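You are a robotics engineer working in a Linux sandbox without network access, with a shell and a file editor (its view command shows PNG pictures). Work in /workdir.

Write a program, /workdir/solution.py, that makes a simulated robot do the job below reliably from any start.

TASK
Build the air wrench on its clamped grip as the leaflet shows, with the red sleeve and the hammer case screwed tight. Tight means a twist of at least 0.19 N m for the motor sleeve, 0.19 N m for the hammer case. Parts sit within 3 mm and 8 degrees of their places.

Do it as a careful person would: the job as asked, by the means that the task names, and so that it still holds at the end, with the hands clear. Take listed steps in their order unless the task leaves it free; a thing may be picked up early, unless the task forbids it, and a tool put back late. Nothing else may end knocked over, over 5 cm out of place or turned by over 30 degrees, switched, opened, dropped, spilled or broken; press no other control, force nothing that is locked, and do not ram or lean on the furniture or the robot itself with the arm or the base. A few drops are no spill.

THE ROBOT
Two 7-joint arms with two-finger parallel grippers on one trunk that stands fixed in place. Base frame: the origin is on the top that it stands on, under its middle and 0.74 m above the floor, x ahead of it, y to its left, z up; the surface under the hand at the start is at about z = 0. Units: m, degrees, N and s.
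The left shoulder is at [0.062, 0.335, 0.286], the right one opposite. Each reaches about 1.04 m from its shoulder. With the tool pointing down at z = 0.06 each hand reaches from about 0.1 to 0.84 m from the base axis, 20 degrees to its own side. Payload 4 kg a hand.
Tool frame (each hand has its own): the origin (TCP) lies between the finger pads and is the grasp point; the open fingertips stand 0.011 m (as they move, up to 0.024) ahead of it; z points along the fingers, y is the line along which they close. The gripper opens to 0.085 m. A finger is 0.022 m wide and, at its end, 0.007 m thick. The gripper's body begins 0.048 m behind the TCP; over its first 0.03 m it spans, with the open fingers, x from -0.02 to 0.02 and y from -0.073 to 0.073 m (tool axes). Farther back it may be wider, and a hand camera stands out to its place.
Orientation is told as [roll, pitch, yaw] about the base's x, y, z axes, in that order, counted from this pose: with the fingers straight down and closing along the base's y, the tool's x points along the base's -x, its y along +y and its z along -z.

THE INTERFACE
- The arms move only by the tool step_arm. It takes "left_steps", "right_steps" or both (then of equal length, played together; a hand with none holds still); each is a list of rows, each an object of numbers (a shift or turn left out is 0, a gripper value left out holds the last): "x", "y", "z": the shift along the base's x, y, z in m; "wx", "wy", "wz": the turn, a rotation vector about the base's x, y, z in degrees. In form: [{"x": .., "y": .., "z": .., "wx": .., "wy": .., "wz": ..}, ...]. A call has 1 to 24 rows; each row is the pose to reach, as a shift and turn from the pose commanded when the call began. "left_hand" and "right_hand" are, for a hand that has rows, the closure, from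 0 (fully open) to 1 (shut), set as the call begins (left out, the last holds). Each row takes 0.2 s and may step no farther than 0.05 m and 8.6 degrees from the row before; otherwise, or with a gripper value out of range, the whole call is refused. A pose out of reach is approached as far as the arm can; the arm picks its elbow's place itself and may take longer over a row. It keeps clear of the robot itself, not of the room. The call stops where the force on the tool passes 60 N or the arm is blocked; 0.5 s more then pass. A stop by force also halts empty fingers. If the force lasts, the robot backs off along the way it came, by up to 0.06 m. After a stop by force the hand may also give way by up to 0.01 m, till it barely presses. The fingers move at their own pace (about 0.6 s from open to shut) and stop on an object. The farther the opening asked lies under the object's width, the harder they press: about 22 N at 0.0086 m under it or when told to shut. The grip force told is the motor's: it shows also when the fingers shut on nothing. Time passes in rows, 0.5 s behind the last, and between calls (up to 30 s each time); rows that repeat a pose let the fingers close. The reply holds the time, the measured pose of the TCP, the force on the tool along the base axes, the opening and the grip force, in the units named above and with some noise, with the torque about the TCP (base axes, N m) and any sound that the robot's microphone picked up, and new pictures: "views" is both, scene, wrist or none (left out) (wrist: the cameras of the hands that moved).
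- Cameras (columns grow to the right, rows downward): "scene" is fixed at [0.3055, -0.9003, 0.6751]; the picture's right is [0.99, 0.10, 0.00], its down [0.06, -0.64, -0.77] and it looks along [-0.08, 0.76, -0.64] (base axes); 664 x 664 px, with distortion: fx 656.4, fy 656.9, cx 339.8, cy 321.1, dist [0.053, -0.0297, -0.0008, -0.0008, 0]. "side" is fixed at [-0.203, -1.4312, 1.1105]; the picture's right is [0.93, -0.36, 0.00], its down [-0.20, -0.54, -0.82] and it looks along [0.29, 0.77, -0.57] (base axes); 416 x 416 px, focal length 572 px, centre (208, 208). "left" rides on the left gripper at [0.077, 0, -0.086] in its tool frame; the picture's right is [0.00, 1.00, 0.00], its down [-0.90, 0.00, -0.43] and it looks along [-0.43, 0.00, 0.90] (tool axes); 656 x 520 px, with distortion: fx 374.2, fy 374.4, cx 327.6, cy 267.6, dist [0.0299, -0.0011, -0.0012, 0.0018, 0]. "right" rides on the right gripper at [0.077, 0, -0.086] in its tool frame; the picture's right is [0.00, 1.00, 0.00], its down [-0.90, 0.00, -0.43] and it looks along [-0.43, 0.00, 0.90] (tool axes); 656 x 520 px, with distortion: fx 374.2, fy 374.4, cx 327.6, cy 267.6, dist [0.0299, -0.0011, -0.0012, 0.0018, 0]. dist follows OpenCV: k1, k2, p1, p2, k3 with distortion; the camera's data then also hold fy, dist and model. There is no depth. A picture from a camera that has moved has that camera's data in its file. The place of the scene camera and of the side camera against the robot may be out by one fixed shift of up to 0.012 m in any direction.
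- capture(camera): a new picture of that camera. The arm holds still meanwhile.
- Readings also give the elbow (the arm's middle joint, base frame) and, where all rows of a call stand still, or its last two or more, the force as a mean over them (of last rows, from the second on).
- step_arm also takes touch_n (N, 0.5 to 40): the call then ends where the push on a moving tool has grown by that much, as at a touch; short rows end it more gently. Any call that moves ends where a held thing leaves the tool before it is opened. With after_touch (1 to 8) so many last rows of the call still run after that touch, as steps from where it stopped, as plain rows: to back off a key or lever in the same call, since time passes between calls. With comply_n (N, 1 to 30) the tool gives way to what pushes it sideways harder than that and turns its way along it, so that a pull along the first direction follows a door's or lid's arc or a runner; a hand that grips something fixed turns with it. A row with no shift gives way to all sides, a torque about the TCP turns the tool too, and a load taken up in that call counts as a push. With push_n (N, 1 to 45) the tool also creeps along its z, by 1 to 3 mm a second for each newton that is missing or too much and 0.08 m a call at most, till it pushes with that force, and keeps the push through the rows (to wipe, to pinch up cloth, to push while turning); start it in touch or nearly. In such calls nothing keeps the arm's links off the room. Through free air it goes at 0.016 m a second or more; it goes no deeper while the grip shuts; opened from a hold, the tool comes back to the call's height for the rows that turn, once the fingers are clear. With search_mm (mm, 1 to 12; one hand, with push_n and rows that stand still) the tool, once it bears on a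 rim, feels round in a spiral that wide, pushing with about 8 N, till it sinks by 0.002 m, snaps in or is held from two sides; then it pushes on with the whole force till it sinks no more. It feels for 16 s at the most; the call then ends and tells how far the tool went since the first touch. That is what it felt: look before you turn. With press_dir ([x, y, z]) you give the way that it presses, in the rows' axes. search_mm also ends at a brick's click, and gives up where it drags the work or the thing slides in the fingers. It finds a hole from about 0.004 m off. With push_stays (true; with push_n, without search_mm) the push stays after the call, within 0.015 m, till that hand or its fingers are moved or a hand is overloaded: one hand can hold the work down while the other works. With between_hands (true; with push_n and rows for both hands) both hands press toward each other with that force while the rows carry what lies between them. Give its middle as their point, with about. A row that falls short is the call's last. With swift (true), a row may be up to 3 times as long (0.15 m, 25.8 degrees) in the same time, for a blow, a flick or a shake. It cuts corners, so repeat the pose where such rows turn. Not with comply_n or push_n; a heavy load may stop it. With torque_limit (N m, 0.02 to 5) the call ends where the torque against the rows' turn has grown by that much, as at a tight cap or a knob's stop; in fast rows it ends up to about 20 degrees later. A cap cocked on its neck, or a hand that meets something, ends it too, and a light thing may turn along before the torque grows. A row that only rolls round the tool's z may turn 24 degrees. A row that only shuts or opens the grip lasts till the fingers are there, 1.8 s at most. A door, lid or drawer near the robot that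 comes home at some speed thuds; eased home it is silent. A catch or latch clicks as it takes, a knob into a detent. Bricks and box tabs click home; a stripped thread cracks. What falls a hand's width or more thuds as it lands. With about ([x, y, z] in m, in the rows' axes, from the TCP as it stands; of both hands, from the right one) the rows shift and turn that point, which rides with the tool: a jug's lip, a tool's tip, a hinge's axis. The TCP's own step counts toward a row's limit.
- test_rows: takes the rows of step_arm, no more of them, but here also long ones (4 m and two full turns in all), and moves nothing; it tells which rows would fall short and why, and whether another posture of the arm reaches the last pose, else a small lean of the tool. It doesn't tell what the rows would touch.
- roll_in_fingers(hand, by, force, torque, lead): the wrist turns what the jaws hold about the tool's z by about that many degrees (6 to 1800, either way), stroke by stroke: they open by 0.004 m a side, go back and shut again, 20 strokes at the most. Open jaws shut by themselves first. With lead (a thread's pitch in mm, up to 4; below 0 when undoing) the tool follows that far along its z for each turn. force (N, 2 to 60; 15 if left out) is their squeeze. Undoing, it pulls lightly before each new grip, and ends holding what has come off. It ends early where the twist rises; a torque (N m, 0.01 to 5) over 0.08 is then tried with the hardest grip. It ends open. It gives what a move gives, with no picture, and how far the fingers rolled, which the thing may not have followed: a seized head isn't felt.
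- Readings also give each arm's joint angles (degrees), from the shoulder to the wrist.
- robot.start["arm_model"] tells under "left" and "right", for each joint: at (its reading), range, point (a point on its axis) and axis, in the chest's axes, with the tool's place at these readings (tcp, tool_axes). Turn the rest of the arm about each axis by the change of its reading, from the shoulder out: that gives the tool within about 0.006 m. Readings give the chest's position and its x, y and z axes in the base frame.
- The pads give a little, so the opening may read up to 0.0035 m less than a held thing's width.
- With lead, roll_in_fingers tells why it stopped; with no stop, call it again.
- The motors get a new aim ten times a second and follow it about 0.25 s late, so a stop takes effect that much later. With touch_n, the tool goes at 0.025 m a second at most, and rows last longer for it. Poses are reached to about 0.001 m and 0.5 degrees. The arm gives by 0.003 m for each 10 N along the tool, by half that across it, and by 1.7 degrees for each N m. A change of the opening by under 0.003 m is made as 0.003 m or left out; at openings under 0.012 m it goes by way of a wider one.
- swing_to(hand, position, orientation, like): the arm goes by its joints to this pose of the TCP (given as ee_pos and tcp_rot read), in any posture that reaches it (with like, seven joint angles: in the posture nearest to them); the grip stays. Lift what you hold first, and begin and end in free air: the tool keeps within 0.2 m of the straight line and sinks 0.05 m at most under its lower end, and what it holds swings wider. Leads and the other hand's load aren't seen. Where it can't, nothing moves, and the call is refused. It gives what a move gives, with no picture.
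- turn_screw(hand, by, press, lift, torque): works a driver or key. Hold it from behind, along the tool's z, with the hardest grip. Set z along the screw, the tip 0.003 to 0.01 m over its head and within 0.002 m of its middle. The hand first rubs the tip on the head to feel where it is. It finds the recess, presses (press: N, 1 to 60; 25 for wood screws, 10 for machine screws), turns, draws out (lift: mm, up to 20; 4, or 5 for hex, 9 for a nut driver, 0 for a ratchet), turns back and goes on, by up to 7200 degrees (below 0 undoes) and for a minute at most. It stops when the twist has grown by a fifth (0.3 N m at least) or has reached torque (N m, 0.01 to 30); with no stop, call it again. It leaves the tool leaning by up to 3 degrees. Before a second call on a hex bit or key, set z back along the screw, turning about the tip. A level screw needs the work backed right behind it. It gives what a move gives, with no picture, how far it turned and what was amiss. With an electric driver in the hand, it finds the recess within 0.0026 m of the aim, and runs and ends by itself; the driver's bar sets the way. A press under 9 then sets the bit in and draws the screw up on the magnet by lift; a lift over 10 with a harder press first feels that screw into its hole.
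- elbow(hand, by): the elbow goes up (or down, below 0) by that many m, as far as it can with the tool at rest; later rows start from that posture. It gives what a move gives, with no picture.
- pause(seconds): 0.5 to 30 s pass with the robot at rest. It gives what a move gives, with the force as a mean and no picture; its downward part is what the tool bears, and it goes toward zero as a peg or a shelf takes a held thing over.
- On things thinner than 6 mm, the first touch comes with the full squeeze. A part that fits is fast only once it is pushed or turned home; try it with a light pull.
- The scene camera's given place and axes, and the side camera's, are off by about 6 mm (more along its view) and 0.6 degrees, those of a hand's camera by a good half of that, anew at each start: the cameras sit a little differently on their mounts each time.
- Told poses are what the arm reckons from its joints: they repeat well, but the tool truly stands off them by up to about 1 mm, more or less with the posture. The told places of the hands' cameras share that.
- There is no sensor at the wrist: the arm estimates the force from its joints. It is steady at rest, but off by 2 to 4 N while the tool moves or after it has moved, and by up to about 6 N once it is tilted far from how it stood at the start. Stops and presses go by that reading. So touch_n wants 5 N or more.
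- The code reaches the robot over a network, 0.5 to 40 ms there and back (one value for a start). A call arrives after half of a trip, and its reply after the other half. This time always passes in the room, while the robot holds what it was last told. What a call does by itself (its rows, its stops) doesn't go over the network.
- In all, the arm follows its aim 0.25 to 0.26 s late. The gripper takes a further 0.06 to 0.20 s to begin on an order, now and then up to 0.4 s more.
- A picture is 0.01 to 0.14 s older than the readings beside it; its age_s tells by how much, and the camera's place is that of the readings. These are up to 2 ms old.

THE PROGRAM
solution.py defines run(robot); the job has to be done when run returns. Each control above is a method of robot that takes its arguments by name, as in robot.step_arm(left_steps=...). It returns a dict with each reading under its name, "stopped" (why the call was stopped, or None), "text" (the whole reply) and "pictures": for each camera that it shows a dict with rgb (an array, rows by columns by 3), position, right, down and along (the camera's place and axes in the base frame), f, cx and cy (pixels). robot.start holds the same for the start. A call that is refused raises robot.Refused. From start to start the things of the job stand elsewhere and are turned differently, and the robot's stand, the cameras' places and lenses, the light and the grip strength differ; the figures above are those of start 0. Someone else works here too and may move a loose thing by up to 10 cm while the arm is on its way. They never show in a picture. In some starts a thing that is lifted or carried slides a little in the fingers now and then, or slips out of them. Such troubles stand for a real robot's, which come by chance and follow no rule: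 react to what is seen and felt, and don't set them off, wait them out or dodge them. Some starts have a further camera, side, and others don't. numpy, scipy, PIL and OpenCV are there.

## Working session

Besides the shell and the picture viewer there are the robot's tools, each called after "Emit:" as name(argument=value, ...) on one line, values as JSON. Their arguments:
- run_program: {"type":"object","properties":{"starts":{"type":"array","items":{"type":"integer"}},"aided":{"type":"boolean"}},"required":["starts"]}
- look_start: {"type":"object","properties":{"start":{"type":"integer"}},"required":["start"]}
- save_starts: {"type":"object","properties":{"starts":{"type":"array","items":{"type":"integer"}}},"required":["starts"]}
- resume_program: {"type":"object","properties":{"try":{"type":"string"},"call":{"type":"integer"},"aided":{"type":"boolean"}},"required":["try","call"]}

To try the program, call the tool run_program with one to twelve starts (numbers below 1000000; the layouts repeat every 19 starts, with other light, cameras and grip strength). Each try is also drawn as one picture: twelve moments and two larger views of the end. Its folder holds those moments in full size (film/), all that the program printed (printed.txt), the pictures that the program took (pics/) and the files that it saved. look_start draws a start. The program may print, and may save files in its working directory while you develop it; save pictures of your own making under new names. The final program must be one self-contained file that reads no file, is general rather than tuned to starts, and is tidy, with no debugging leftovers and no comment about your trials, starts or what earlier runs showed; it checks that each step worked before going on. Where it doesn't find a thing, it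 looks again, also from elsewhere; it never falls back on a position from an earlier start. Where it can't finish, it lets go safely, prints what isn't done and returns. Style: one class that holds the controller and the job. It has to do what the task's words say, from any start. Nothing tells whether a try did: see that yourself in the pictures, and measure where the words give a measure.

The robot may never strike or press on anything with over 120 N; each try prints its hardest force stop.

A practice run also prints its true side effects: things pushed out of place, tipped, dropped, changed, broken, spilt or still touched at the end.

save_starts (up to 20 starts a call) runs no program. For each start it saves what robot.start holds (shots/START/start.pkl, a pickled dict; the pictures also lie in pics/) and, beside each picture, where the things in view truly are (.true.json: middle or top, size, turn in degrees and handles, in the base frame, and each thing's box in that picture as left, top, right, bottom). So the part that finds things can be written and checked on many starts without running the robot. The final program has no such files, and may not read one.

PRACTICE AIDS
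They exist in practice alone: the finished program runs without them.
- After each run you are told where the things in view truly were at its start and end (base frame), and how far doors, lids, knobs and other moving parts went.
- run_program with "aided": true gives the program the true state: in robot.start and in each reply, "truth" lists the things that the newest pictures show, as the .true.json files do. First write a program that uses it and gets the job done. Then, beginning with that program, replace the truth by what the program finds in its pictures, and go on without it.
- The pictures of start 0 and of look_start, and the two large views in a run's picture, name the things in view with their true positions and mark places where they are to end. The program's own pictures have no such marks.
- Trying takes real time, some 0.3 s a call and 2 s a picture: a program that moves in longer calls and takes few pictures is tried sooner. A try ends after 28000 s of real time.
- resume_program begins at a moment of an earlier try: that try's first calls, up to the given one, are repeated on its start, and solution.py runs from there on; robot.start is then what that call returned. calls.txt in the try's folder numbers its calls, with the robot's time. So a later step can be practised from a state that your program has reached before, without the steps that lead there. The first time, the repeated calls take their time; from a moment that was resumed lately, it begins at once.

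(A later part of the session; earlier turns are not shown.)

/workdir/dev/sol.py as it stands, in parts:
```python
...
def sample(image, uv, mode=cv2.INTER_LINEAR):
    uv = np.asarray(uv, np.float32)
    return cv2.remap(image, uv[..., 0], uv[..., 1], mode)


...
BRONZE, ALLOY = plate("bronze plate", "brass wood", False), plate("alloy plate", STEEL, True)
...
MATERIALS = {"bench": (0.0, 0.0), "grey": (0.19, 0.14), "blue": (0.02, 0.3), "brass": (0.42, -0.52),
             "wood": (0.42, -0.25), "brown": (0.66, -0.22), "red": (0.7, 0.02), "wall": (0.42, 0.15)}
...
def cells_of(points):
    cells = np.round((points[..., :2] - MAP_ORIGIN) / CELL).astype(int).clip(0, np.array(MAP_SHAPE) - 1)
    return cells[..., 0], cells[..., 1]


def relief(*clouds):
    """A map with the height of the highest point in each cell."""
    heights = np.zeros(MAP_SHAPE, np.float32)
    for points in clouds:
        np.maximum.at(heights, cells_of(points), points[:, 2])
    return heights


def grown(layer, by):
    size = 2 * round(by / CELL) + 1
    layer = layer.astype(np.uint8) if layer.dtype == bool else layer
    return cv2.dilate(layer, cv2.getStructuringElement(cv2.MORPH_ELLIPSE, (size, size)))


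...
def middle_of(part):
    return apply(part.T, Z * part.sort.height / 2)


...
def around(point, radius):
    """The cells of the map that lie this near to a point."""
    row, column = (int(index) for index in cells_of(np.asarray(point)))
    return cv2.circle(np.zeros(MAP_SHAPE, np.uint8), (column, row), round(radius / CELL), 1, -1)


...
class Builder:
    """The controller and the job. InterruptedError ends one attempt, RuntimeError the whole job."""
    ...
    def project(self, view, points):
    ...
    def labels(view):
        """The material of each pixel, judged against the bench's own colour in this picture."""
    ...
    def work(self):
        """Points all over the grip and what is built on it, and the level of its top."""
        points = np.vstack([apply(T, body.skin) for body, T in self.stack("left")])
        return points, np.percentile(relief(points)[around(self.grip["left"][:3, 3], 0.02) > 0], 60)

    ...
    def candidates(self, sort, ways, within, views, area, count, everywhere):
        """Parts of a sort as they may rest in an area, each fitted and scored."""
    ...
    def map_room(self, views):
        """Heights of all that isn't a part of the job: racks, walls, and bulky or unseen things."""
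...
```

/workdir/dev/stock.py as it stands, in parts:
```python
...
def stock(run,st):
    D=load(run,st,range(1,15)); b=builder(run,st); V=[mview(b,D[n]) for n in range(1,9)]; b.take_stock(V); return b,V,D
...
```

```bash
cd /workdir/dev; cat ../src/30_vision.py ../src/14_maps.py; cat ../src/12_kinds.py
```

```text
    # -------------------------------------------------------------- pictures

    def make_view(self, picture, hand, tool, width, balls=()):
        """A picture with its lens, the hand's pose, and a mask of what the robot doesn't cover."""
        view = record(hand=hand, tool=tool, width=width, edges=None, labels=None,
                      soft=cv2.GaussianBlur(np.ascontiguousarray(picture["rgb"]), (0, 0), 0.6),
                      focal=np.array([picture["f"], picture.get("fy", picture["f"])]),
                      centre=np.array([picture["cx"], picture["cy"]]),
                      dist=np.array(picture.get("dist", np.zeros(5))))
        view.free = np.ones(view.soft.shape[:2], np.uint8)
        for hull in finger_hulls(width):
            self.blank(view, view.free, apply(tool, hull))
        view.free = cv2.erode(view.free, np.ones((7, 7), np.uint8), borderValue=0)
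        view.clear = view.free.copy()
        sphere = unit(np.array(list(product((-1, 0, 1), repeat=3))))
        camera = self.camera(view)
        for ball in balls:
            if (ball[:3] - camera[:3, 3]) @ camera[:3, 2] > 2 * ball[3]:
                self.blank(view, view.clear, ball[:3] + 1.1 * ball[3] * sphere)
        return view

    def blank(self, view, mask, points):
        outline = self.project(view, points).clip(-3000, 3000).astype(np.int32)
        cv2.fillConvexPoly(mask, cv2.convexHull(outline), 0)

    @staticmethod
    def told_camera(picture):
        u, _, vt = np.linalg.svd(np.c_[picture["right"], picture["down"], picture["along"]])
        return frame(picture["position"], u @ vt)

    def camera(self, view):
        return view.tool @ self.mount[view.hand]

    def project(self, view, points):
        seen = apply(inv(self.camera(view)), points)
        depth = np.maximum(seen[..., 2], 1e-3)
        x, y = seen[..., 0] / depth, seen[..., 1] / depth
        k1, k2, p1, p2, k3 = view.dist
        r = np.minimum(x * x + y * y, 3)
        gain = 1 + r * (k1 + r * (k2 + r * k3))
        return np.stack([x * gain + 2 * p1 * x * y + p2 * (r + 2 * x * x),
                         y * gain + p1 * (r + 2 * y * y) + 2 * p2 * x * y], -1) * view.focal + view.centre

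    def in_sight(self, view, points, screens):
        """Which points none of these bodies hides from the camera."""
        eye, seen = self.camera(view)[:3, 3], np.ones(len(points), bool)
        for body, T in screens:
            seen &= ~hidden(body.tubes, apply(inv(T), points), apply(inv(T), eye))
        return seen

    def outline(self, view, body, T, screens=()):
        """The edges of a body that a view shows: points, pixels and normals in the picture."""
        eye = apply(inv(T), self.camera(view)[:3, 3])
        samples = np.vstack([body.edges] + [flanks(side, eye) for side in body.sides])
        samples = samples[~hidden(body.tubes, samples[:, :3], eye)]
        points = apply(T, samples[:, :3])
        uv = self.project(view, points)
        tangent = self.project(view, points + 1e-4 * samples[:, 3:] @ T[:3, :3].T) - uv
        keep = norm(tangent, axis=1) > (0.25 * np.median(norm(tangent, axis=1)) if len(uv) else 0)
        if len(uv) and body not in PADS:
            keep &= sample(view.clear, uv[None], cv2.INTER_NEAREST)[0] > 0
        keep &= self.in_sight(view, points, screens)
        return points[keep], uv[keep], unit(tangent[keep])[:, ::-1] * [1, -1]

    @staticmethod
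    def find_edges(view, uv, normal, reach):
        """Offset (pixels) along each normal to the nearest clear edge, and how clear it is."""
        steps = np.arange(-reach - 1, reach + 1.01, 0.5)
        across = uv[:, None] + steps[None, :, None] * normal[:, None]
        aside = (normal[:, ::-1] * [1, -1])[:, None]
        profile = sum(sample(view.soft, across + k * aside).astype(np.float32) for k in (-1, 0, 1)) / 3
        slope = norm(profile[:, 2:] - profile[:, :-2], axis=2)
        contrast = slope / (profile[:, 1:-1].mean(2) + 25)
        steps = steps[1:-1]
        peak = (slope[:, 1:-1] >= slope[:, 2:]) & (slope[:, 1:-1] > slope[:, :-2])
        merit = peak * np.sqrt(contrast[:, 1:-1]) * np.exp(-(steps[1:-1] / reach) ** 2)
        row, best = np.arange(len(uv)), merit.argmax(1) + 1
        a, b, c = (slope[row, best + k] for k in (-1, 0, 1))
        found = merit.max(1) > 0
        offset = steps[best] + 0.25 * (a - c) / np.minimum(a - 2 * b + c, -1e-6)
        return offset * found, np.clip(contrast[row, best] / 0.1 - 0.15, 0, 1) * found

    @staticmethod
    def edge_maps(view):
        """Edge strength in eight directions, less the local clutter."""
        if view.edges is None:
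            dx, dy = (cv2.Sobel(view.soft, cv2.CV_32F, *order, scale=0.125) for order in ((1, 0), (0, 1)))
            level = view.soft.mean(2, dtype=np.float32) + 25
            maps = []
            for a in np.arange(8) * np.pi / 8:
                c, s = math.cos(a), math.sin(a)
                net = (norm(dx * c + dy * s, axis=2) - 0.8 * norm(dy * c - dx * s, axis=2)) / level
                strength = cv2.GaussianBlur(np.sqrt(np.clip(net / 0.16 - 0.08, 0, 1)), (0, 0), 0.7)
                maps.append(((strength - 0.7 * cv2.blur(strength, (13, 13))) * 127).astype(np.int8))
            view.edges = np.array(maps)
        return view.edges

    def edge_votes(self, view, uv, normal):
        """Summed edge strength for an outline at many trial places (uv: trials x points x 2)."""
        maps = self.edge_maps(view)
        way = np.round(np.arctan2(normal[:, 1], normal[:, 0]) / np.pi * 8).astype(int) % 8
        column = np.round(uv[..., 0]).astype(int).clip(0, maps.shape[2] - 1)
        row = np.round(uv[..., 1]).astype(int).clip(0, maps.shape[1] - 1)
        return maps[way, row, column].sum(-1) / 127

    def find_pads(self, hand, views):
        """Shifts a camera's mount till the light faces of both pads stand where all of its views show them."""
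        level = np.mean([np.log(view.soft.mean(2, dtype=np.float32) + 5) for view in views], 0)
        view, told, shifts, trials = views[0], self.told[hand], pixel_shifts(45), []
        depth = apply(inv(told), PADS[0].light)[:, 2].mean()
        for ahead in np.arange(-14, 15) * MM:
            self.mount[hand], votes = told @ frame(Z * ahead), 0
            for pad in PADS:
                light, dark = (sample(level, self.project(view, apply(view.tool, spots)) + shifts)
                               for spots in (pad.light, pad.dark))
                votes += cv2.dilate((light.mean(1) - dark.mean(1) - light.std(1)).reshape(91, 91), np.ones((3, 3)))
            trials.append((votes.max(), *(shifts[votes.argmax(), 0] / view.focal * (ahead - depth)), ahead))
        self.mount[hand] = told @ frame(max(trials)[1:])

    def edge_rows(self, view, body, T, reach, screens=(), span=0):
        """Linearised edge offsets by a twist of the body (base axes) and of the camera's mount."""
        points, uv, normal = self.outline(view, body, T, screens)
        if len(uv) < 4:
            return np.zeros((0, 6)), np.zeros((0, 6)), np.zeros(0), np.zeros(0)
        shifts = pixel_shifts(span)
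        shift = shifts[self.edge_votes(view, uv + shifts, normal).argmax() if span else 0, 0]
        offset, weight = self.find_edges(view, uv + shift, normal, reach)
        camera = self.camera(view)
        seen = apply(inv(camera), points)
        gain = normal * view.focal / seen[:, 2:]
        gain = np.c_[gain, -(gain * seen[:, :2]).sum(1) / seen[:, 2]]
        world = gain @ camera[:3, :3].T
        by_body = np.c_[world, np.cross(points - T[:3, 3], world) * np.pi / 180]
        by_mount = -np.c_[gain, np.cross(seen, gain) * np.pi / 180]
        return by_body, by_mount, offset + normal @ shift, weight

    def fit_mount(self, hand, views, grip):
        """Fits the camera's mount to its own finger pads and to the grip seen at several rolls."""
        spread = np.r_[0.01, 0.01, 0.003, 0.2, 0.2, 5, [0.004] * 3, [0.5] * 3, [0.0001] * 3 * len(views)]
        state = np.zeros(len(spread))
        rounds = [(reach, 0, 0.0) for reach in (3, 3, 2, 2)]
        rounds += [(reach, span, 0.2) for reach, span in ((3, 22), (3, 5), (3, 0), (2, 0), (2, 0),
                                                          (1.5, 0), (1.5, 0), (1.5, 0))]
        for reach, span, trust in rounds:
            blocks = []
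            for k, view in enumerate(views):
                for pad in PADS:
                    _, by_mount, offset, weight = self.edge_rows(view, pad, view.tool, reach)
                    J = np.zeros((len(offset), len(state)))
                    J[:, 6:12] = by_mount
                    blocks.append((J, offset, weight))
                if trust:
                    own = slice(12 + 3 * k, 15 + 3 * k)
                    by_body, by_mount, offset, weight = self.edge_rows(
                        view, GRIP, shifted(grip, (state * spread)[own]), reach, span=span)
                    J = np.zeros((len(offset), len(state)))
                    J[:, :6], J[:, 6:12], J[:, own] = by_body, by_mount, by_body[:, :3]
                    blocks.append((J, offset, weight * trust))
            J, offset, weight = (np.concatenate(column) for column in zip(*blocks))
            step = robust_step(J * spread, offset, weight, state, 0.3 * reach + 0.5 * span)
            state += step
            grip = twisted(grip, (step * spread)[:6])
            self.mount[hand] = self.mount[hand] @ twisted(np.eye(4), (step * spread)[6:12])
        return grip, np.median(abs(offset[weight > 0.05]))

    def fit(self, body, T, views, spread, reaches=(3, 2, 2, 1.5, 1.5), axes=np.eye(3), screens=()):
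        """Moves a body till its edges lie on those of the pictures; spread bounds the six freedoms."""
        basis = np.kron(np.eye(2), axes) * spread
        state = np.zeros(6)
        for reach in reaches:
            rows = [self.edge_rows(view, body, T, reach, screens) for view in views]
            J, _, offset, weight = (np.concatenate(column) for column in zip(*rows))
            step = robust_step(J @ basis, offset, weight, state, 0.3 * reach)
            state += step
            T = twisted(T, basis @ step)
        match = weight * np.exp(-(offset - J @ basis @ step) ** 2)
        return T, match.sum() / (len(match) + 3)

    def align(self, body, T, views, span, pitch, screens=()):
        """Tries the body on a grid of level shifts; the best place and its score."""
        steps = np.arange(-round(span / pitch), round(span / pitch) + 1) * pitch
        shifts = np.stack(np.meshgrid(steps, steps, 0), -1).reshape(-1, 3)
        votes, count = np.zeros(len(shifts)), 10
        for view in views:
            points, uv, normal = self.outline(view, body, T, screens)
            if len(uv):
                middle = points.mean(0)
                moved = self.project(view, middle + shifts) - self.project(view, middle)
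                votes += self.edge_votes(view, uv + moved[:, None], normal)
                count += len(uv)
        return shifted(T, shifts[votes.argmax()]), votes.max() / count

    def score(self, body, T, views, screens=()):
        """How well the pictures' edges bear out a body at this pose."""
        return self.align(body, T, views, 0, 1, screens)[1]



# -------------------------------------------------------------------- maps

CELL = 2 * MM
MAP_ORIGIN = np.array([-0.128, -0.8])
MAP_SHAPE = (512, 800)


def cells_of(points):
    cells = np.round((points[..., :2] - MAP_ORIGIN) / CELL).astype(int).clip(0, np.array(MAP_SHAPE) - 1)
    return cells[..., 0], cells[..., 1]


def relief(*clouds):
    """A map with the height of the highest point in each cell."""
    heights = np.zeros(MAP_SHAPE, np.float32)
    for points in clouds:
        np.maximum.at(heights, cells_of(points), points[:, 2])
    return heights


def grown(layer, by):
    size = 2 * round(by / CELL) + 1
    layer = layer.astype(np.uint8) if layer.dtype == bool else layer
    return cv2.dilate(layer, cv2.getStructuringElement(cv2.MORPH_ELLIPSE, (size, size)))


def opened(mask, radius):
    """The mask without what is too narrow for a disc of this radius."""
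    return grown(1 - grown(mask == 0, radius), radius)


def loose_part(sort, T, **facts):
    """A part at rest.

    laid_out: the robot put it there; sure: its ends, though they look alike, are told apart;
    doubt: the cost of going for a part that the pictures bear out poorly.
    """
    return record(**{"sort": sort, "T": T, "failures": [], "laid_out": False, "sure": False, "doubt": 0, **facts})


def end_for_end(sort, T):
    return T @ frame(Z * sort.height, turn(Y, 180))


def middle_of(part):
    return apply(part.T, Z * part.sort.height / 2)


def upright(part):
    return abs(part.T[2, 2]) > 0.995


def points_of(part):
    return apply(part.T, part.sort.skin)


def overlap(part, other):
    """Whether two parts would take up the same piece of the bench."""
    a, b = (set(zip(*cells_of(points_of(p)[::3]))) for p in (part, other))
    return len(a & b) > 0.2 * min(len(a), len(b))


def around(point, radius):
    """The cells of the map that lie this near to a point."""
    row, column = (int(index) for index in cells_of(np.asarray(point)))
    return cv2.circle(np.zeros(MAP_SHAPE, np.uint8), (column, row), round(radius / CELL), 1, -1)
def notches(z):
    edges = []
    for side in (-1, 1):
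        edges += [line((22.3 * side, y, z), (25.3 * side, y, z), 5) for y in (-2.35, 2.35)]
        edges.append(line((21.6 * side, -1.8, z), (21.6 * side, 1.8, z), 5))
    return edges


def slots(z):
    pair = np.vstack([line((9, y, z), (18, y, z), 6) for y in (-2.2, 2.2)])
    return [np.c_[pair[:, :3] @ R.T, pair[:, 3:] @ R.T] for R in turn(Z, np.arange(0, 360, 60))]


def lugs(z):
    """The outline of the anvil's hub with its two round lugs."""
    hub, lug = ring(12.7, z), ring(6.8, z, 13.6)
    lug = lug[lug[:, 0] > 0.0126]
    return [hub[abs(hub[:, 0]) < 0.0102], lug, lug * [-1, 1, 1, -1, 1, 1]]


def block(x, y, bottom, top):
    """The twelve edges of a box, given by its least and greatest x and y."""
    edges = [line((a, b, bottom), (a, b, top)) for a in x for b in y]
    for z in (bottom, top):
        edges += [line((x[0], b, z), (x[1], b, z), 6) for b in y]
        edges += [line((a, y[0], z), (a, y[1], z), 4) for a in x]
    return edges


def standing(material, level, outer, inner=0, tilt=0):
    """A way to stand, and the coloured ring (its level and radii) that gives it away from above."""
    return record(material=material, tilt=tilt, R=turn(Y, tilt), level=level * MM, ring=(outer, inner))


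def lying(material, tilt=90, roll=90):
    """A way to lie or lean, by the angle of the part's axis from the vertical."""
    return record(material=material, tilt=tilt, R=turn(Y, tilt) @ turn(Z, roll), level=None, ring=None)


def hold(width, level, depth, azimuths=range(0, 360, 10), sides=(0, -8, 8), endwise=False):
    """A place to grip a part: its width and level there, and how far the fingertips pass that.

    It lists the grasps by azimuth, by pitch (the tool's angle to the part's axis) and by the shift along the pads.
    """
    pitches = (90,) if endwise else (0, 15, 30, 35, 40, 45, 50, 55, 65, 75, 90, 105, 120, 130, 135, 145, 165, 180)
    grasps = np.array(list(product(azimuths, {wrap(side * pitch) for pitch in pitches for side in (1, -1)}, sides)))
    return record(width=width * MM, centre=Z * level * MM, depth=depth * MM, grasps=grasps,
                  R=turn(Z, grasps[:, 0]) @ turn(X if endwise else Y, grasps[:, 1]) @ DOWN)


def kind(name, tubes, edges, ways, holds, sides=slice(None), period=0, usual=1, reversible=False, rolls=True):
    """A sort of part. Its frame has z along its axis, from the end that goes in first.

    ways are the ways in which it rests, the usual ones first. It is built in by the first of its holds.
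    period is the turn after which it looks the same (0: any).
    """
    points, height = skin(tubes), max(t[2] for t in tubes) * MM
    material = " ".join(way.material for way in ways)
    leanings = [lying(material, tilt, roll) for tilt in range(13, 90 if reversible else 180, 13)
                for roll in (90, 0)[:2 - rolls] if all(abs(tilt - way.tilt) > 8 for way in ways)]
    for way in ways + leanings:
        way.T = frame(R=way.R) @ frame(-Z * height / 2)
        way.T = shifted(way.T, -Z * apply(way.T, points)[:, 2].min())
        way.level = way.level or apply(way.T, Z * height / 2)[2] + 0.002
    return shape(tubes, edges, tubes[sides], name=name, ways=ways, usual=ways[:usual], leanings=leanings, holds=holds,
                 period=period, reversible=reversible, rolls=rolls, skin=points, height=height,
                 radius=norm(points[:, :2], axis=1).max())


def plate(name, material, pocket_up):
    flat, hollow = (0, 12) if pocket_up else (12, 0)
    tubes = [tube(25.9, *sorted((flat, 6)), 6.5), tube(25.9, *sorted((6, hollow)), 14.4)]
    edges = [ring(25.8, 11.9), ring(25.8, 0.1), ring(7.25, flat), ring(15.3, hollow), ring(6.4, 6)]
    ways = [standing(material, 12, 25, 16), standing(material, 12, 25, 16, 180), lying(material)]
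    return kind(name, tubes, edges + notches(12) + notches(0), ways, [hold(52, 7, 4.5)], period=180)


STEEL = "grey wall"  # it may mirror the wall
BEARING = kind(
    "bearing", [tube(13.9, 0, 10, 6.2)],
    [ring(r, z) for z in (0, 10) for r in (11.78, 8.16)] + [ring(r, z) for z in (0.5, 9.5) for r in (13.75, 6.5)],
    [standing("red wall brown", 10, 12, 8), lying(STEEL)], [hold(28, 8, 3), hold(28, 5, 3)], reversible=True)
BRONZE, ALLOY = plate("bronze plate", "brass wood", False), plate("alloy plate", STEEL, True)
ROTOR = kind(
    "rotor", [tube(5.9, 0, 12.5), tube(18.9, 12.5, 52.3), tube(5.9, 52.3, 82)],
    [ring(18.9, 12.8), ring(18.9, 52.3), ring(4.7, 82.3), ring(5, 0)] + slots(52.3) + slots(12.5),
    [standing(STEEL, 52, 18), lying(STEEL)], [hold(12, 66, 8), hold(38, 38, 9)], period=60)
CYLINDER = kind(
    "cylinder", [tube(25.9, 0, 40, 20.5)],
    [ring(25.85, z) for z in (0.1, 39.9)] + [ring(1, z, oval=(20.3, 22)) for z in (0, 40)] + notches(40) + notches(0),
    [standing(STEEL, 40, 26, 21), lying(STEEL)], [hold(52, 25, 8)], period=180, reversible=True)
VANE = kind(
    "vane", [tube(1.5, 0, 40, 0, x) for x in (-4, -2, 0, 2, 4)], block((-5.5, 5.5), (-1.5, 1.5), 0, 40),
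    [standing("brown red", 40, 3), lying("brown red"), lying("brown red", roll=0)],
    [hold(3, 34, 5, (0, 180), (-4.5, 4.5)), hold(11, 31, 5, (90, 270)),
     hold(40, 20, 3, range(0, 360, 90), endwise=True)],
    sides=slice(0), period=180, reversible=True, rolls=False)
SLEEVE = kind(
    "sleeve", [tube(30, 0, 82, 27)], [ring(r, z) for z in (0, 82) for r in (29.95, 27.4)],
    [lying("red"), standing("red", 82, 30, 26), standing("red", 82, 30, 26, 180)],
    [hold(60, 60, 9), hold(60, 41, 7)], usual=2, reversible=True)
CAGE = kind(
    "cage", [tube(21.95, 0, 22, 6), tube(21.95, 22, 43.6, 9.45)],
    [ring(21.9, 43.5), ring(21.9, 0.3), ring(9.45, 43.6), ring(5.9, 22), ring(6.5, 0)]
    + [ring(4.42, 43.6, x) for x in (-15.55, 15.55)],
    [standing(STEEL, 44, 21, 10), standing(STEEL, 44, 21, 8, 180), lying(STEEL)],
    [hold(44, 28, 8), hold(44, 18, 8)], period=180)
PIN = kind(
    "pin", [tube(3.9, 0, 29.3)], [ring(3.25, 29.3), ring(3.9, 0.6)], [standing(STEEL, 29, 3.2), lying(STEEL)],
    [hold(8, 23, 5), hold(8, 27, 2.5), hold(29.5, 14.6, 3, endwise=True)], reversible=True)
BUSH = kind(
    "bush", [tube(8.8, 0, 12, 4.5)], [ring(r, z) for z in (0.2, 11.8) for r in (8.72, 4.6)],
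    [standing("brass wood", 12, 8.5, 4.5), lying("brass wood")],
    [hold(18, 9, 3.5), hold(12, 6, 7, endwise=True)], reversible=True)
SPRING = kind(
    "spring", [tube(8.3, 0, 18, 6.5)], [ring(r, z) for z in (0.5, 18) for r in (8.3, 6.5)],
    [standing(STEEL, 17, 8, 5.5), lying(STEEL)], [hold(16.6, 14, 4), hold(18, 9, 7, endwise=True)], reversible=True)
ANVIL = kind(
    "anvil", [tube(3.9, 0, 27.3), tube(10, 37, 66.4), tube(6.8, 27.3, 37, 0, 13.6), tube(6.8, 27.3, 37, 0, -13.6),
              tube(12.7, 27.3, 37), tube(6.3, 66.4, 81.4)],
    [ring(3.3, 1), ring(10, 37), ring(10, 66.4)] + lugs(27.3) + lugs(37) + block((-6.1, 6.1), (-6.1, 6.1), 66.4, 81.4),
    [lying(STEEL, 96.4), standing(STEEL, 37, 12, 0, 180)],
    [hold(20, 55, 5), hold(7.8, 13, 6), hold(12.7, 76, 5, range(0, 360, 90))],
    sides=slice(4), period=180)
CASE = kind(
    "case",
    [tube(26.1, 0, 7.9, 24), tube(29.8, 7.9, 13, 24), tube(27.45, 20, 53, 24), tube(15.6, 63.9, 81.3, 10.5),
     tube(28.6, 13, 20, 24), tube(26, 53, 57.5, 10.5), tube(24.1, 57.5, 60.7, 10.5), tube(15.6, 60.7, 64, 10.5)],
    [ring(24.15, 0), ring(29.8, 7.9), ring(24.1, 60.7), ring(15.6, 63.9), ring(15.55, 80), ring(13, 81.3),
     ring(10.55, 80.5)],
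    [lying(STEEL, 94.2), standing(STEEL, 62, 26), standing(STEEL, 78, 27, 22, 180)],
    [hold(54.7, 46, 9), hold(55, 32, 7)], sides=slice(4), usual=2)
KINDS = (SLEEVE, BRONZE, CASE, ROTOR, CYLINDER, CAGE, ALLOY, ANVIL, BEARING, BUSH, VANE, SPRING, PIN)

# Materials by their colour against the bench: log(red / green), log(blue / green).
MATERIALS = {"bench": (0.0, 0.0), "grey": (0.19, 0.14), "blue": (0.02, 0.3), "brass": (0.42, -0.52),
             "wood": (0.42, -0.25), "brown": (0.66, -0.22), "red": (0.7, 0.02), "wall": (0.42, 0.15)}
```

```bash
cd /workdir/dev; cat state.py seek2.py | head -120; ls
```

```text
from posetest import *
import rv
KN={k.name:k for k in KINDS}
def at(run,st,n):
    """builder as it stood at look n"""
    D=rv.load(run,st,[15,n]); d=D[n]; b=Builder(FakeRobot(0)); b.log=lambda *a:None
    b.room,b.wood=D[15]['room']; b.mount=d['mount']; b.grip=d['grip']
    places=[y for y in (0.5,0.44,0.38,0.32) if (b.room*around([0.3,y],0.17)).max()<0.95]; b.rest['left']=b.station(0.4,max(places,default=0.26))
    for s,(nm,seat) in zip(b.steps,d['stack']): s.done=True; s.seat=seat
    b.parts=[loose_part(KN[nm],T) for nm,_,T in d['parts']]; return b,d
def lying_at(sort,x,y,heading,way=1,z=-.0006):
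    return loose_part(sort,frame([x*MM,y*MM,z])@spin(heading)@sort.ways[way].T)
def showmap(b,c,r=60,extra=()):
    i,j=cells_of(np.array(c)*MM); H=b.heights()[i-r:i+r,j-r:j+r]; im=cv2.applyColorMap((np.sqrt(H/.1).clip(0,1)*255).astype(np.uint8),cv2.COLORMAP_JET)
    cv2.imwrite('/workdir/my/a.png',cv2.resize(im[::-1,::-1],None,fx=6,fy=6,interpolation=cv2.INTER_NEAREST))
from seektest import *
def test(run,st,t0=0,t1=1e9):
    b,V,D=stock(run,st); S=[s for s in seeks(run,st) if s[3] and t0<=s[0]<=t1]; D=load(run,st,sum((s[3] for s in S),[])); stocked=list(b.parts)
    for t,names,spot,ns in S:
        d=D[ns[-1]]
        for s,(n,seat) in zip(b.steps,d['stack']+[(None,None)]*20):
            s.done=n is not None
            if s.done: s.seat=seat
        b.parts=[loose_part(KN[n],T) for n,_,T in d['parts']]; W=[mview(b,D[n]) for n in ns]; t_=time.time(); n0=len(b.parts); b.verify(W,spot); known=list(b.parts); w=[k.name for k in b.wanted()]
        b.find_parts(W,around(spot,.19),True); o=f'{st} t{t} n{ns[0]} {time.time()-t_:.0f}s {w} gone{n0-len(known)}'
        for p in b.parts[len(known):]:
            c=[x for x in d['truth'] or [] if NM.get(x['name'])==p.sort.name]; o+=' | %s %s t%.0f s%.2f m%.2f'%(p.sort.name[:5],np.round(middle_of(p)*1e3).astype(int),math.degrees(math.acos(min(1,abs(p.T[2,2])))),p.score,p.merit)
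            if c: x=min(c,key=lambda x:norm(middle_of(p)-x['centre'])); o+=' err %.0f t%d'%(norm(middle_of(p)-x['centre'])*1e3,x['tilt'])
        print(o,flush=True)
if __name__=='__main__':
    for a in sys.argv[2:]: test(int(sys.argv[1]),*map(int,a.split(':')))
__pycache__
apartstat.py
build.py
cal12.pkl
cal8.pkl
calall.py
calfix.py
calfix2.py
calfix3.py
calfix4.py
calfix5.py
calfix6.py
calfix7.py
calpad.py
caltest.py
cam.py
colstat.py
core0.py
dettest.py
dimfit.py
drops.py
dry.py
e1.py
edit1.py
eng.py
kin.py
lg.sh
mont.py
mounts.pkl
mounts2.pkl
none0.pkl
none6.pkl
nonetest.py
o1.txt
o2.txt
obs.pkl
partdims.py
partdims2.py
plantest.py
posetest.py
rb.py
rect.py
rv.py
seek2.py
seektest.py
show.py
slidstat.py
sol.py
state.py
stats.py
stock.py
survey0.py
t.py
t.txt
t0.txt
t1.py
t2.py
top.py
vanecol.pkl
```

```bash
cd /workdir/dev; python3 rv.py 20 1201 1 2 3 4 5 6 7 8
```

```text
(no output)
```

View /workdir/my/a.png

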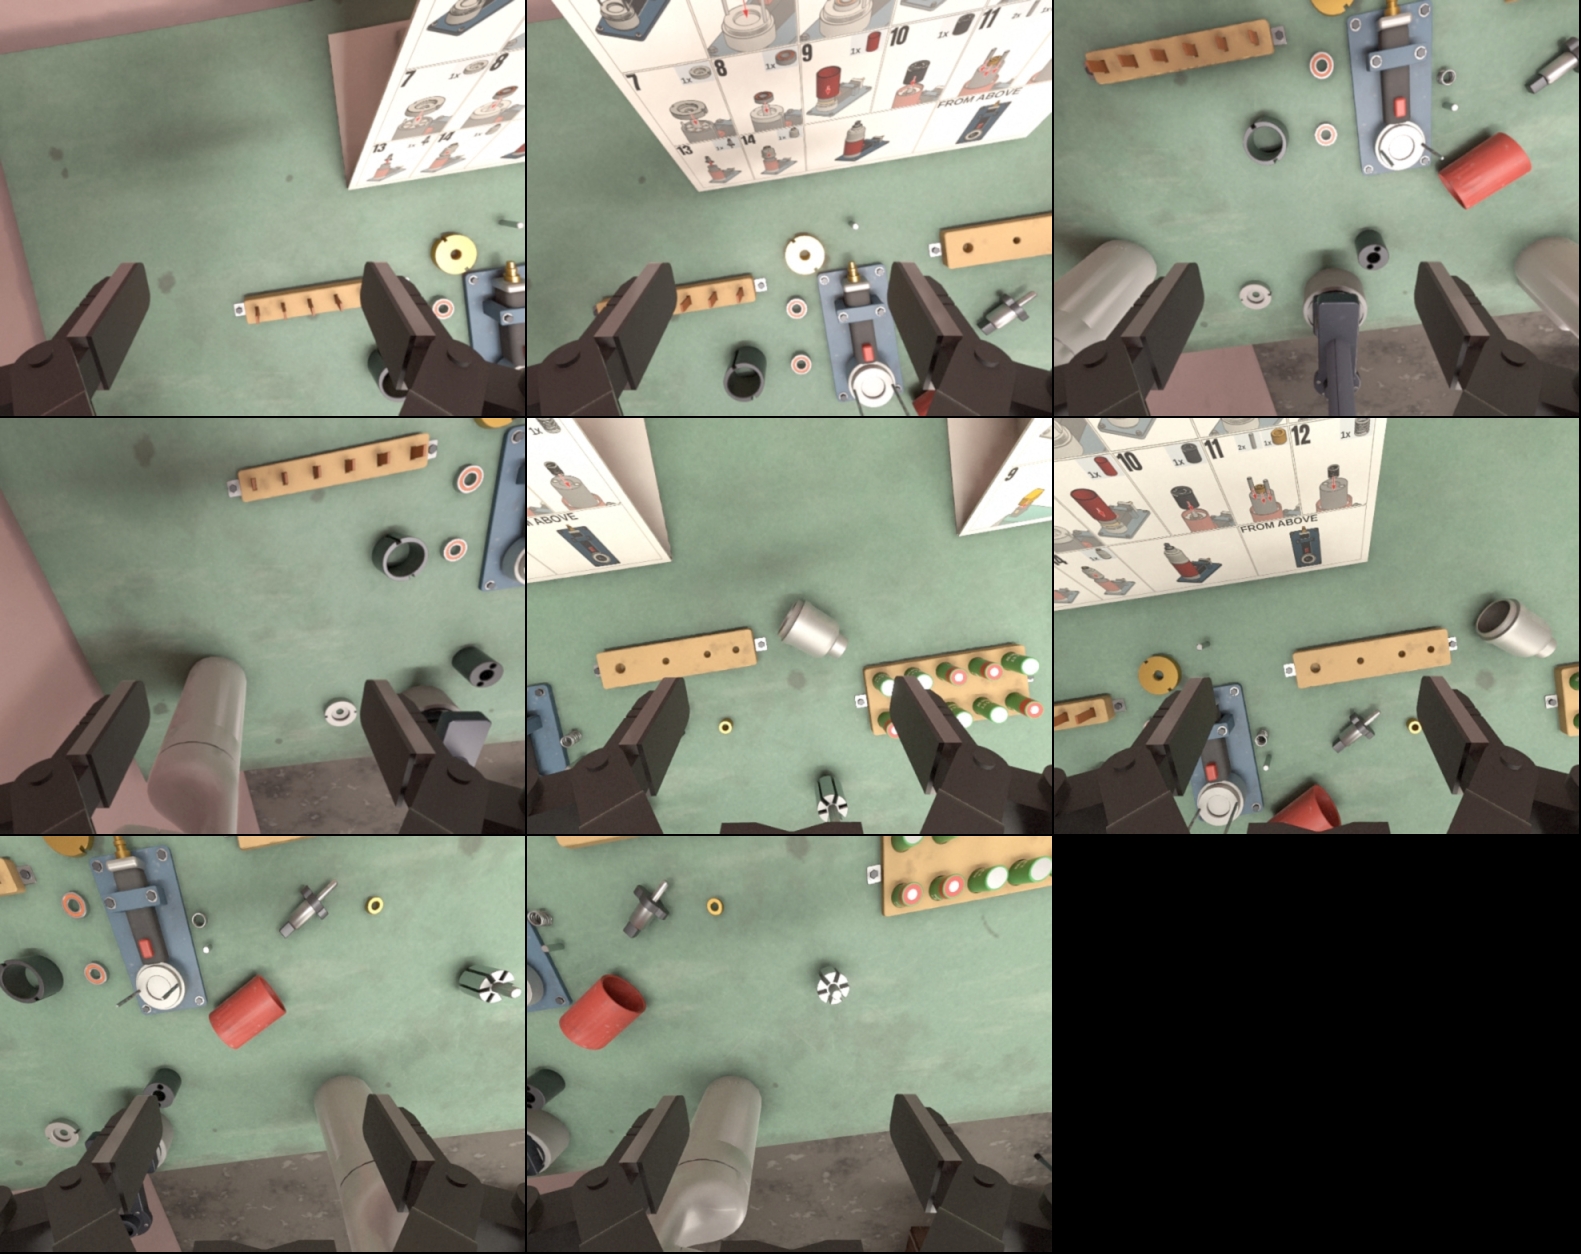

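```bash
cd /workdir/dev; cat seektest.py stock.py | head -80; cat > t.py <<'E'
from seektest import *
import sol
oc=Builder.candidates
def cand(self,sort,*a):
    f=oc(self,sort,*a)
    if sort is BRONZE: print([(np.round(middle_of(p)*1e3),round(float(p.score),2),round(float(p.merit),2)) for p in f], 'room at true',self.room[cells_of(np.array([.415,.008,0]))])
    return f
Builder.candidates=cand
b,V,D=stock(20,1201)
print([(p.sort.name,np.round(middle_of(p)*1e3).astype(int).tolist(),round(float(p.score),2)) for p in b.parts])
E
python3 t.py
```

```text
from stock import *
import re
def seeks(run,st):
    L=open(f'/workdir/runs/{run:03d}_start{st}/log.txt').read().split('\n')
    for k,l in enumerate(L):
        m=re.match(r"(\d+) SEEK (\[.*?\]) \[(.*)\]",l)
        if m:
            ns=[]
            for x in L[k+1:k+14]:
                if ' look ' in x: ns.append(int(x.split()[-1]))
                elif not re.search('swing|DETOUR|UNCLEAR|REFUSED',x): break
            yield int(m[1]),eval(m[2]),np.array(m[3].split(),float)*MM,ns[:3]
def test(run,st,only=None,show=False):
    b,V,D=stock(run,st); S=[s for s in seeks(run,st) if s[3] and (not only or s[0] in only)]; D=load(run,st,sum((s[3] for s in S),[])); last=None
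    for t,names,spot,ns in S:
        d=D[ns[-1]]; truth=[x for x in d['truth'] if norm(np.array(x['centre'][:2])-spot[:2])<.15 and x['name'] in NM]
        for s,(n,seat) in zip(b.steps,d['stack']+[(None,None)]*20): s.done=n is not None
        G=b.grip['left']; loose=[x for x in truth if norm(np.array(x['centre'][:2])-G[:2,3])>.02]
        odd=[x for x in loose if x['tilt']>3 and x['name'] not in('drive anvil','motor sleeve')]
        key=[(x['centre'],x['tilt']) for x in odd]
        if not odd or key==last: continue
        last=key
        b.parts=[loose_part(KN[n],T) for n,_,T in d['parts']]
        b.parts=[p for p in b.parts if norm(middle_of(p)-spot)>.15 or p.sort.name in('case','anvil','sleeve') or any(NM[x['name']]==p.sort.name and x not in odd and norm(middle_of(p)-x['centre'])<.006 for x in loose)]
        known=list(b.parts); b.wanted=lambda:[k for k in KINDS for _ in range(sum(NM[x['name']]==k.name for x in loose if x in odd or not any(norm(middle_of(p)-x['centre'])<.006 for p in known))-sum(p.sort is k and not any(p is q for q in known) for p in b.parts))]
        W=[mview(b,D[n]) for n in ns]; t0=time.time(); b.find_parts(W,around(spot,.19),True); o=f'{st} t{t} n{ns[0]} {time.time()-t0:.0f}s'
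        for x in odd:
            c=[p for p in b.parts[len(known):] if p.sort.name==NM[x['name']]]
            o+=f" | {NM[x['name']]} {np.array(x['centre'])*1e3} t{x['tilt']}".replace('. ',' ')
            if c:
                p=min(c,key=lambda p:norm(middle_of(p)-x['centre'])); o+=' -> %s t%.0f s%.2f m%.2f'%(np.round((middle_of(p)-x['centre'])*1e3),math.degrees(math.acos(min(1,abs(p.T[2,2])))),p.score,p.merit)
                if p.sort is VANE: o+=' r%.1f'%abs(p.T[2,0])
            else: o+=' -> NONE'
        print(o,flush=True)
if __name__=='__main__':
    for st in sys.argv[1:]: test(13,int(st))
from colstat import *
import time
NM={'sealed bearing':'bearing','bronze end plate':'bronze plate','alloy end plate':'alloy plate','vane rotor':'rotor','motor cylinder':'cylinder','hammer cage':'cage','cam bush':'bush','hammer pin':'pin','cam spring':'spring','drive anvil':'anvil','motor sleeve':'sleeve','vane':'vane'}
M2=pickle.load(open('mounts2.pkl','rb'))
def mounts(run,st):
    if (run,st) in M2: return M2[run,st]
    d=load(run,st,[15])[15]; return {h:(d['mount'][h],d['grip'][h]) for h in HANDS}
def builder(run,st,d=None):
    b=mk(); b.dazzled=None; m=mounts(run,st); b.mount={h:m[h][0] for h in HANDS}; b.grip={h:frame(m[h][1][:3,3])@spin(bearing_of(m[h][1][:3,0])) for h in HANDS}
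    b.bench=-.0006; b.parts=[]; b.steps=leaflet(); b.held=None; b.trail=None; b.phantoms=[]; b.traces={}; b.rest={}; b.parked=set(); b.log=lambda *w:None; b.state={'time':0}
    b.room=np.zeros(MAP_SHAPE,np.float32); b.wood=np.zeros(MAP_SHAPE,np.uint8); return b
def mview(b,d):
    d=dict(d); d['mount']=b.mount; return view(d)[1]
def stock(run,st):
    D=load(run,st,range(1,15)); b=builder(run,st); V=[mview(b,D[n]) for n in range(1,9)]; b.take_stock(V); return b,V,D
def alltruth(st,D):
    T={}
    for t in truth_of(st)+[t for n in range(1,9) for t in D[n].get('truth') or []]: T[t['name'],round(t['centre'][0],2),round(t['centre'][1],2)]=t
    return list(T.values())
if __name__=='__main__':
  R=[r for r in M2 if r not in((10,0),(10,1))]+[(16,s) for s in range(3002,3014)]
  if sys.argv[1:] in(['a'],['b']): R=R[sys.argv[1]=='b'::2]
  elif len(sys.argv)>1: R=[r for r in R if str(r[1]) in sys.argv[1:]]
  for run,st in R:
    t0=time.time(); b,V,D=stock(run,st); truth=alltruth(st,D)
    o='%d %d %.0fs miss %s'%(run,st,time.time()-t0,[k.name for k in b.wanted()])
    for p in b.parts:
        m=middle_of(p); c=[t for t in truth if NM.get(t['name'])==p.sort.name]
        if not c: 
            if p.score<.3: o+=' %s?%d'%(p.sort.name[:4],p.score*100)
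            continue
        t=min(c,key=lambda t:norm(m[:2]-t['centre'][:2])); d=norm(m[:2]-t['centre'][:2])
        yaw=wrap(bearing_of(p.T[:3,0])-t['yaw'],180) if p.sort is VANE else 0
        if d>.003 or abs(yaw)>12 or p.score<.24: o+=' | %s %d/%d d%.0f y%.0f'%(p.sort.name[:4],p.score*100,p.merit*100,d*1e3,yaw)
    print(o)
[(array([ 449., -353.,    5.]), 0.21, 0.41), (array([ 423., -199.,    5.]), 0.2, 0.41)] room at true 0.0
[(array([ 449., -353.,    5.]), 0.21, 0.41), (array([ 423., -199.,    5.]), 0.2, 0.41)] room at true 0.0
[('sleeve', [218, -182, 29], 0.51), ('bronze plate', [449, -353, 5], 0.21), ('case', [471, -454, 28], 0.38), ('rotor', [254, -473, 40], 0.51), ('cylinder', [259, 87, 19], 0.44), ('cage', [98, -54, 21], 0.55), ('alloy plate', [2, 129, 5], 0.47), ('anvil', [339, -256, 12], 0.39), ('bearing', [342, 19, 4], 0.44), ('bearing', [263, 14, 4], 0.44), ('bush', [342, -334, 5], 0.5), ('vane', [369, 92, 22], 0.41), ('vane', [363, 127, 22], 0.4), ('vane', [346, 230, 22], 0.37), ('vane', [358, 161, 22], 0.36), ('vane', [351, 195, 22], 0.37), ('vane', [340, 265, 22], 0.32), ('spring', [327, -126, 8], 0.39), ('pin', [296, -134, 14], 0.54), ('pin', [456, -54, 14], 0.51)]
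```

```bash
cd /workdir/dev; cat > t.py <<'E'
from seektest import *
import sol
b,V,D=stock(20,1201)
b.parts=[p for p in b.parts if p.sort is not BRONZE]
b.map_room(V); b.room[b.room<.03]=0
area=around(b.grip['left'][:3,3],.62)*(grown(b.room,.004)<.03)
f=b.candidates(BRONZE,BRONZE.usual,12,V,area,8,False)
print([(np.round(middle_of(p)*1e3),round(float(p.score),2),round(float(p.merit),2)) for p in f])
names=list(MATERIALS)
P=np.array([.415,.008,.011])+np.array([[np.cos(a)*.02,np.sin(a)*.02,0] for a in np.arange(0,6.28,.2)])
for v in V:
    uv=b.project(v,P); c=sample(v.clear,uv[None],cv2.INTER_NEAREST)[0]>0
    if c.any():
        L=sample(b.labels(v),uv[None],cv2.INTER_NEAREST)[0][c]; print(v.hand,c.sum(),{names[k]:int((L==k).sum()) for k in set(L)},np.median(sample(v.soft,uv[None])[0][c],0))
print(b.room[cells_of(P)], area[cells_of(P)], (relief(b.work()[0])[cells_of(np.array([.415,.008,0]))]))
E
python3 t.py
```

```text
[(array([ 449., -353.,    5.]), 0.21, 0.41), (array([ 423., -199.,    5.]), 0.2, 0.41), (array([ 444., -310.,    5.]), 0.12, 0.33), (array([ 436., -259.,    5.]), 0.14, 0.33), (array([ 427., -225.,    5.]), 0.13, 0.32), (array([358., 167.,   5.]), 0.09, 0.3), (array([353., 243.,   5.]), 0.12, 0.29), (array([346., 203.,   5.]), 0.11, 0.29)]
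left 32 {'bench': 32} [254.  255.  182.5]
left 32 {'grey': 32} [255. 254. 254.]
left 8 {'brass': 8} [221.  158.5  69.5]
left 4 {'brass': 4} [221. 159.  69.]
right 26 {'brass': 26} [167. 117.  49.]
right 11 {'brass': 11} [153. 103.  43.]
[0. 0. 0. 0. 0. 0. 0. 0. 0. 0. 0. 0. 0. 0. 0. 0. 0. 0. 0. 0. 0. 0. 0. 0. 0. 0. 0. 0. 0. 0. 0. 0.] [1 1 1 1 1 1 1 1 1 1 1 1 1 1 1 1 1 1 1 1 1 1 1 1 1 1 1 1 1 1 1 1] 0.0
```

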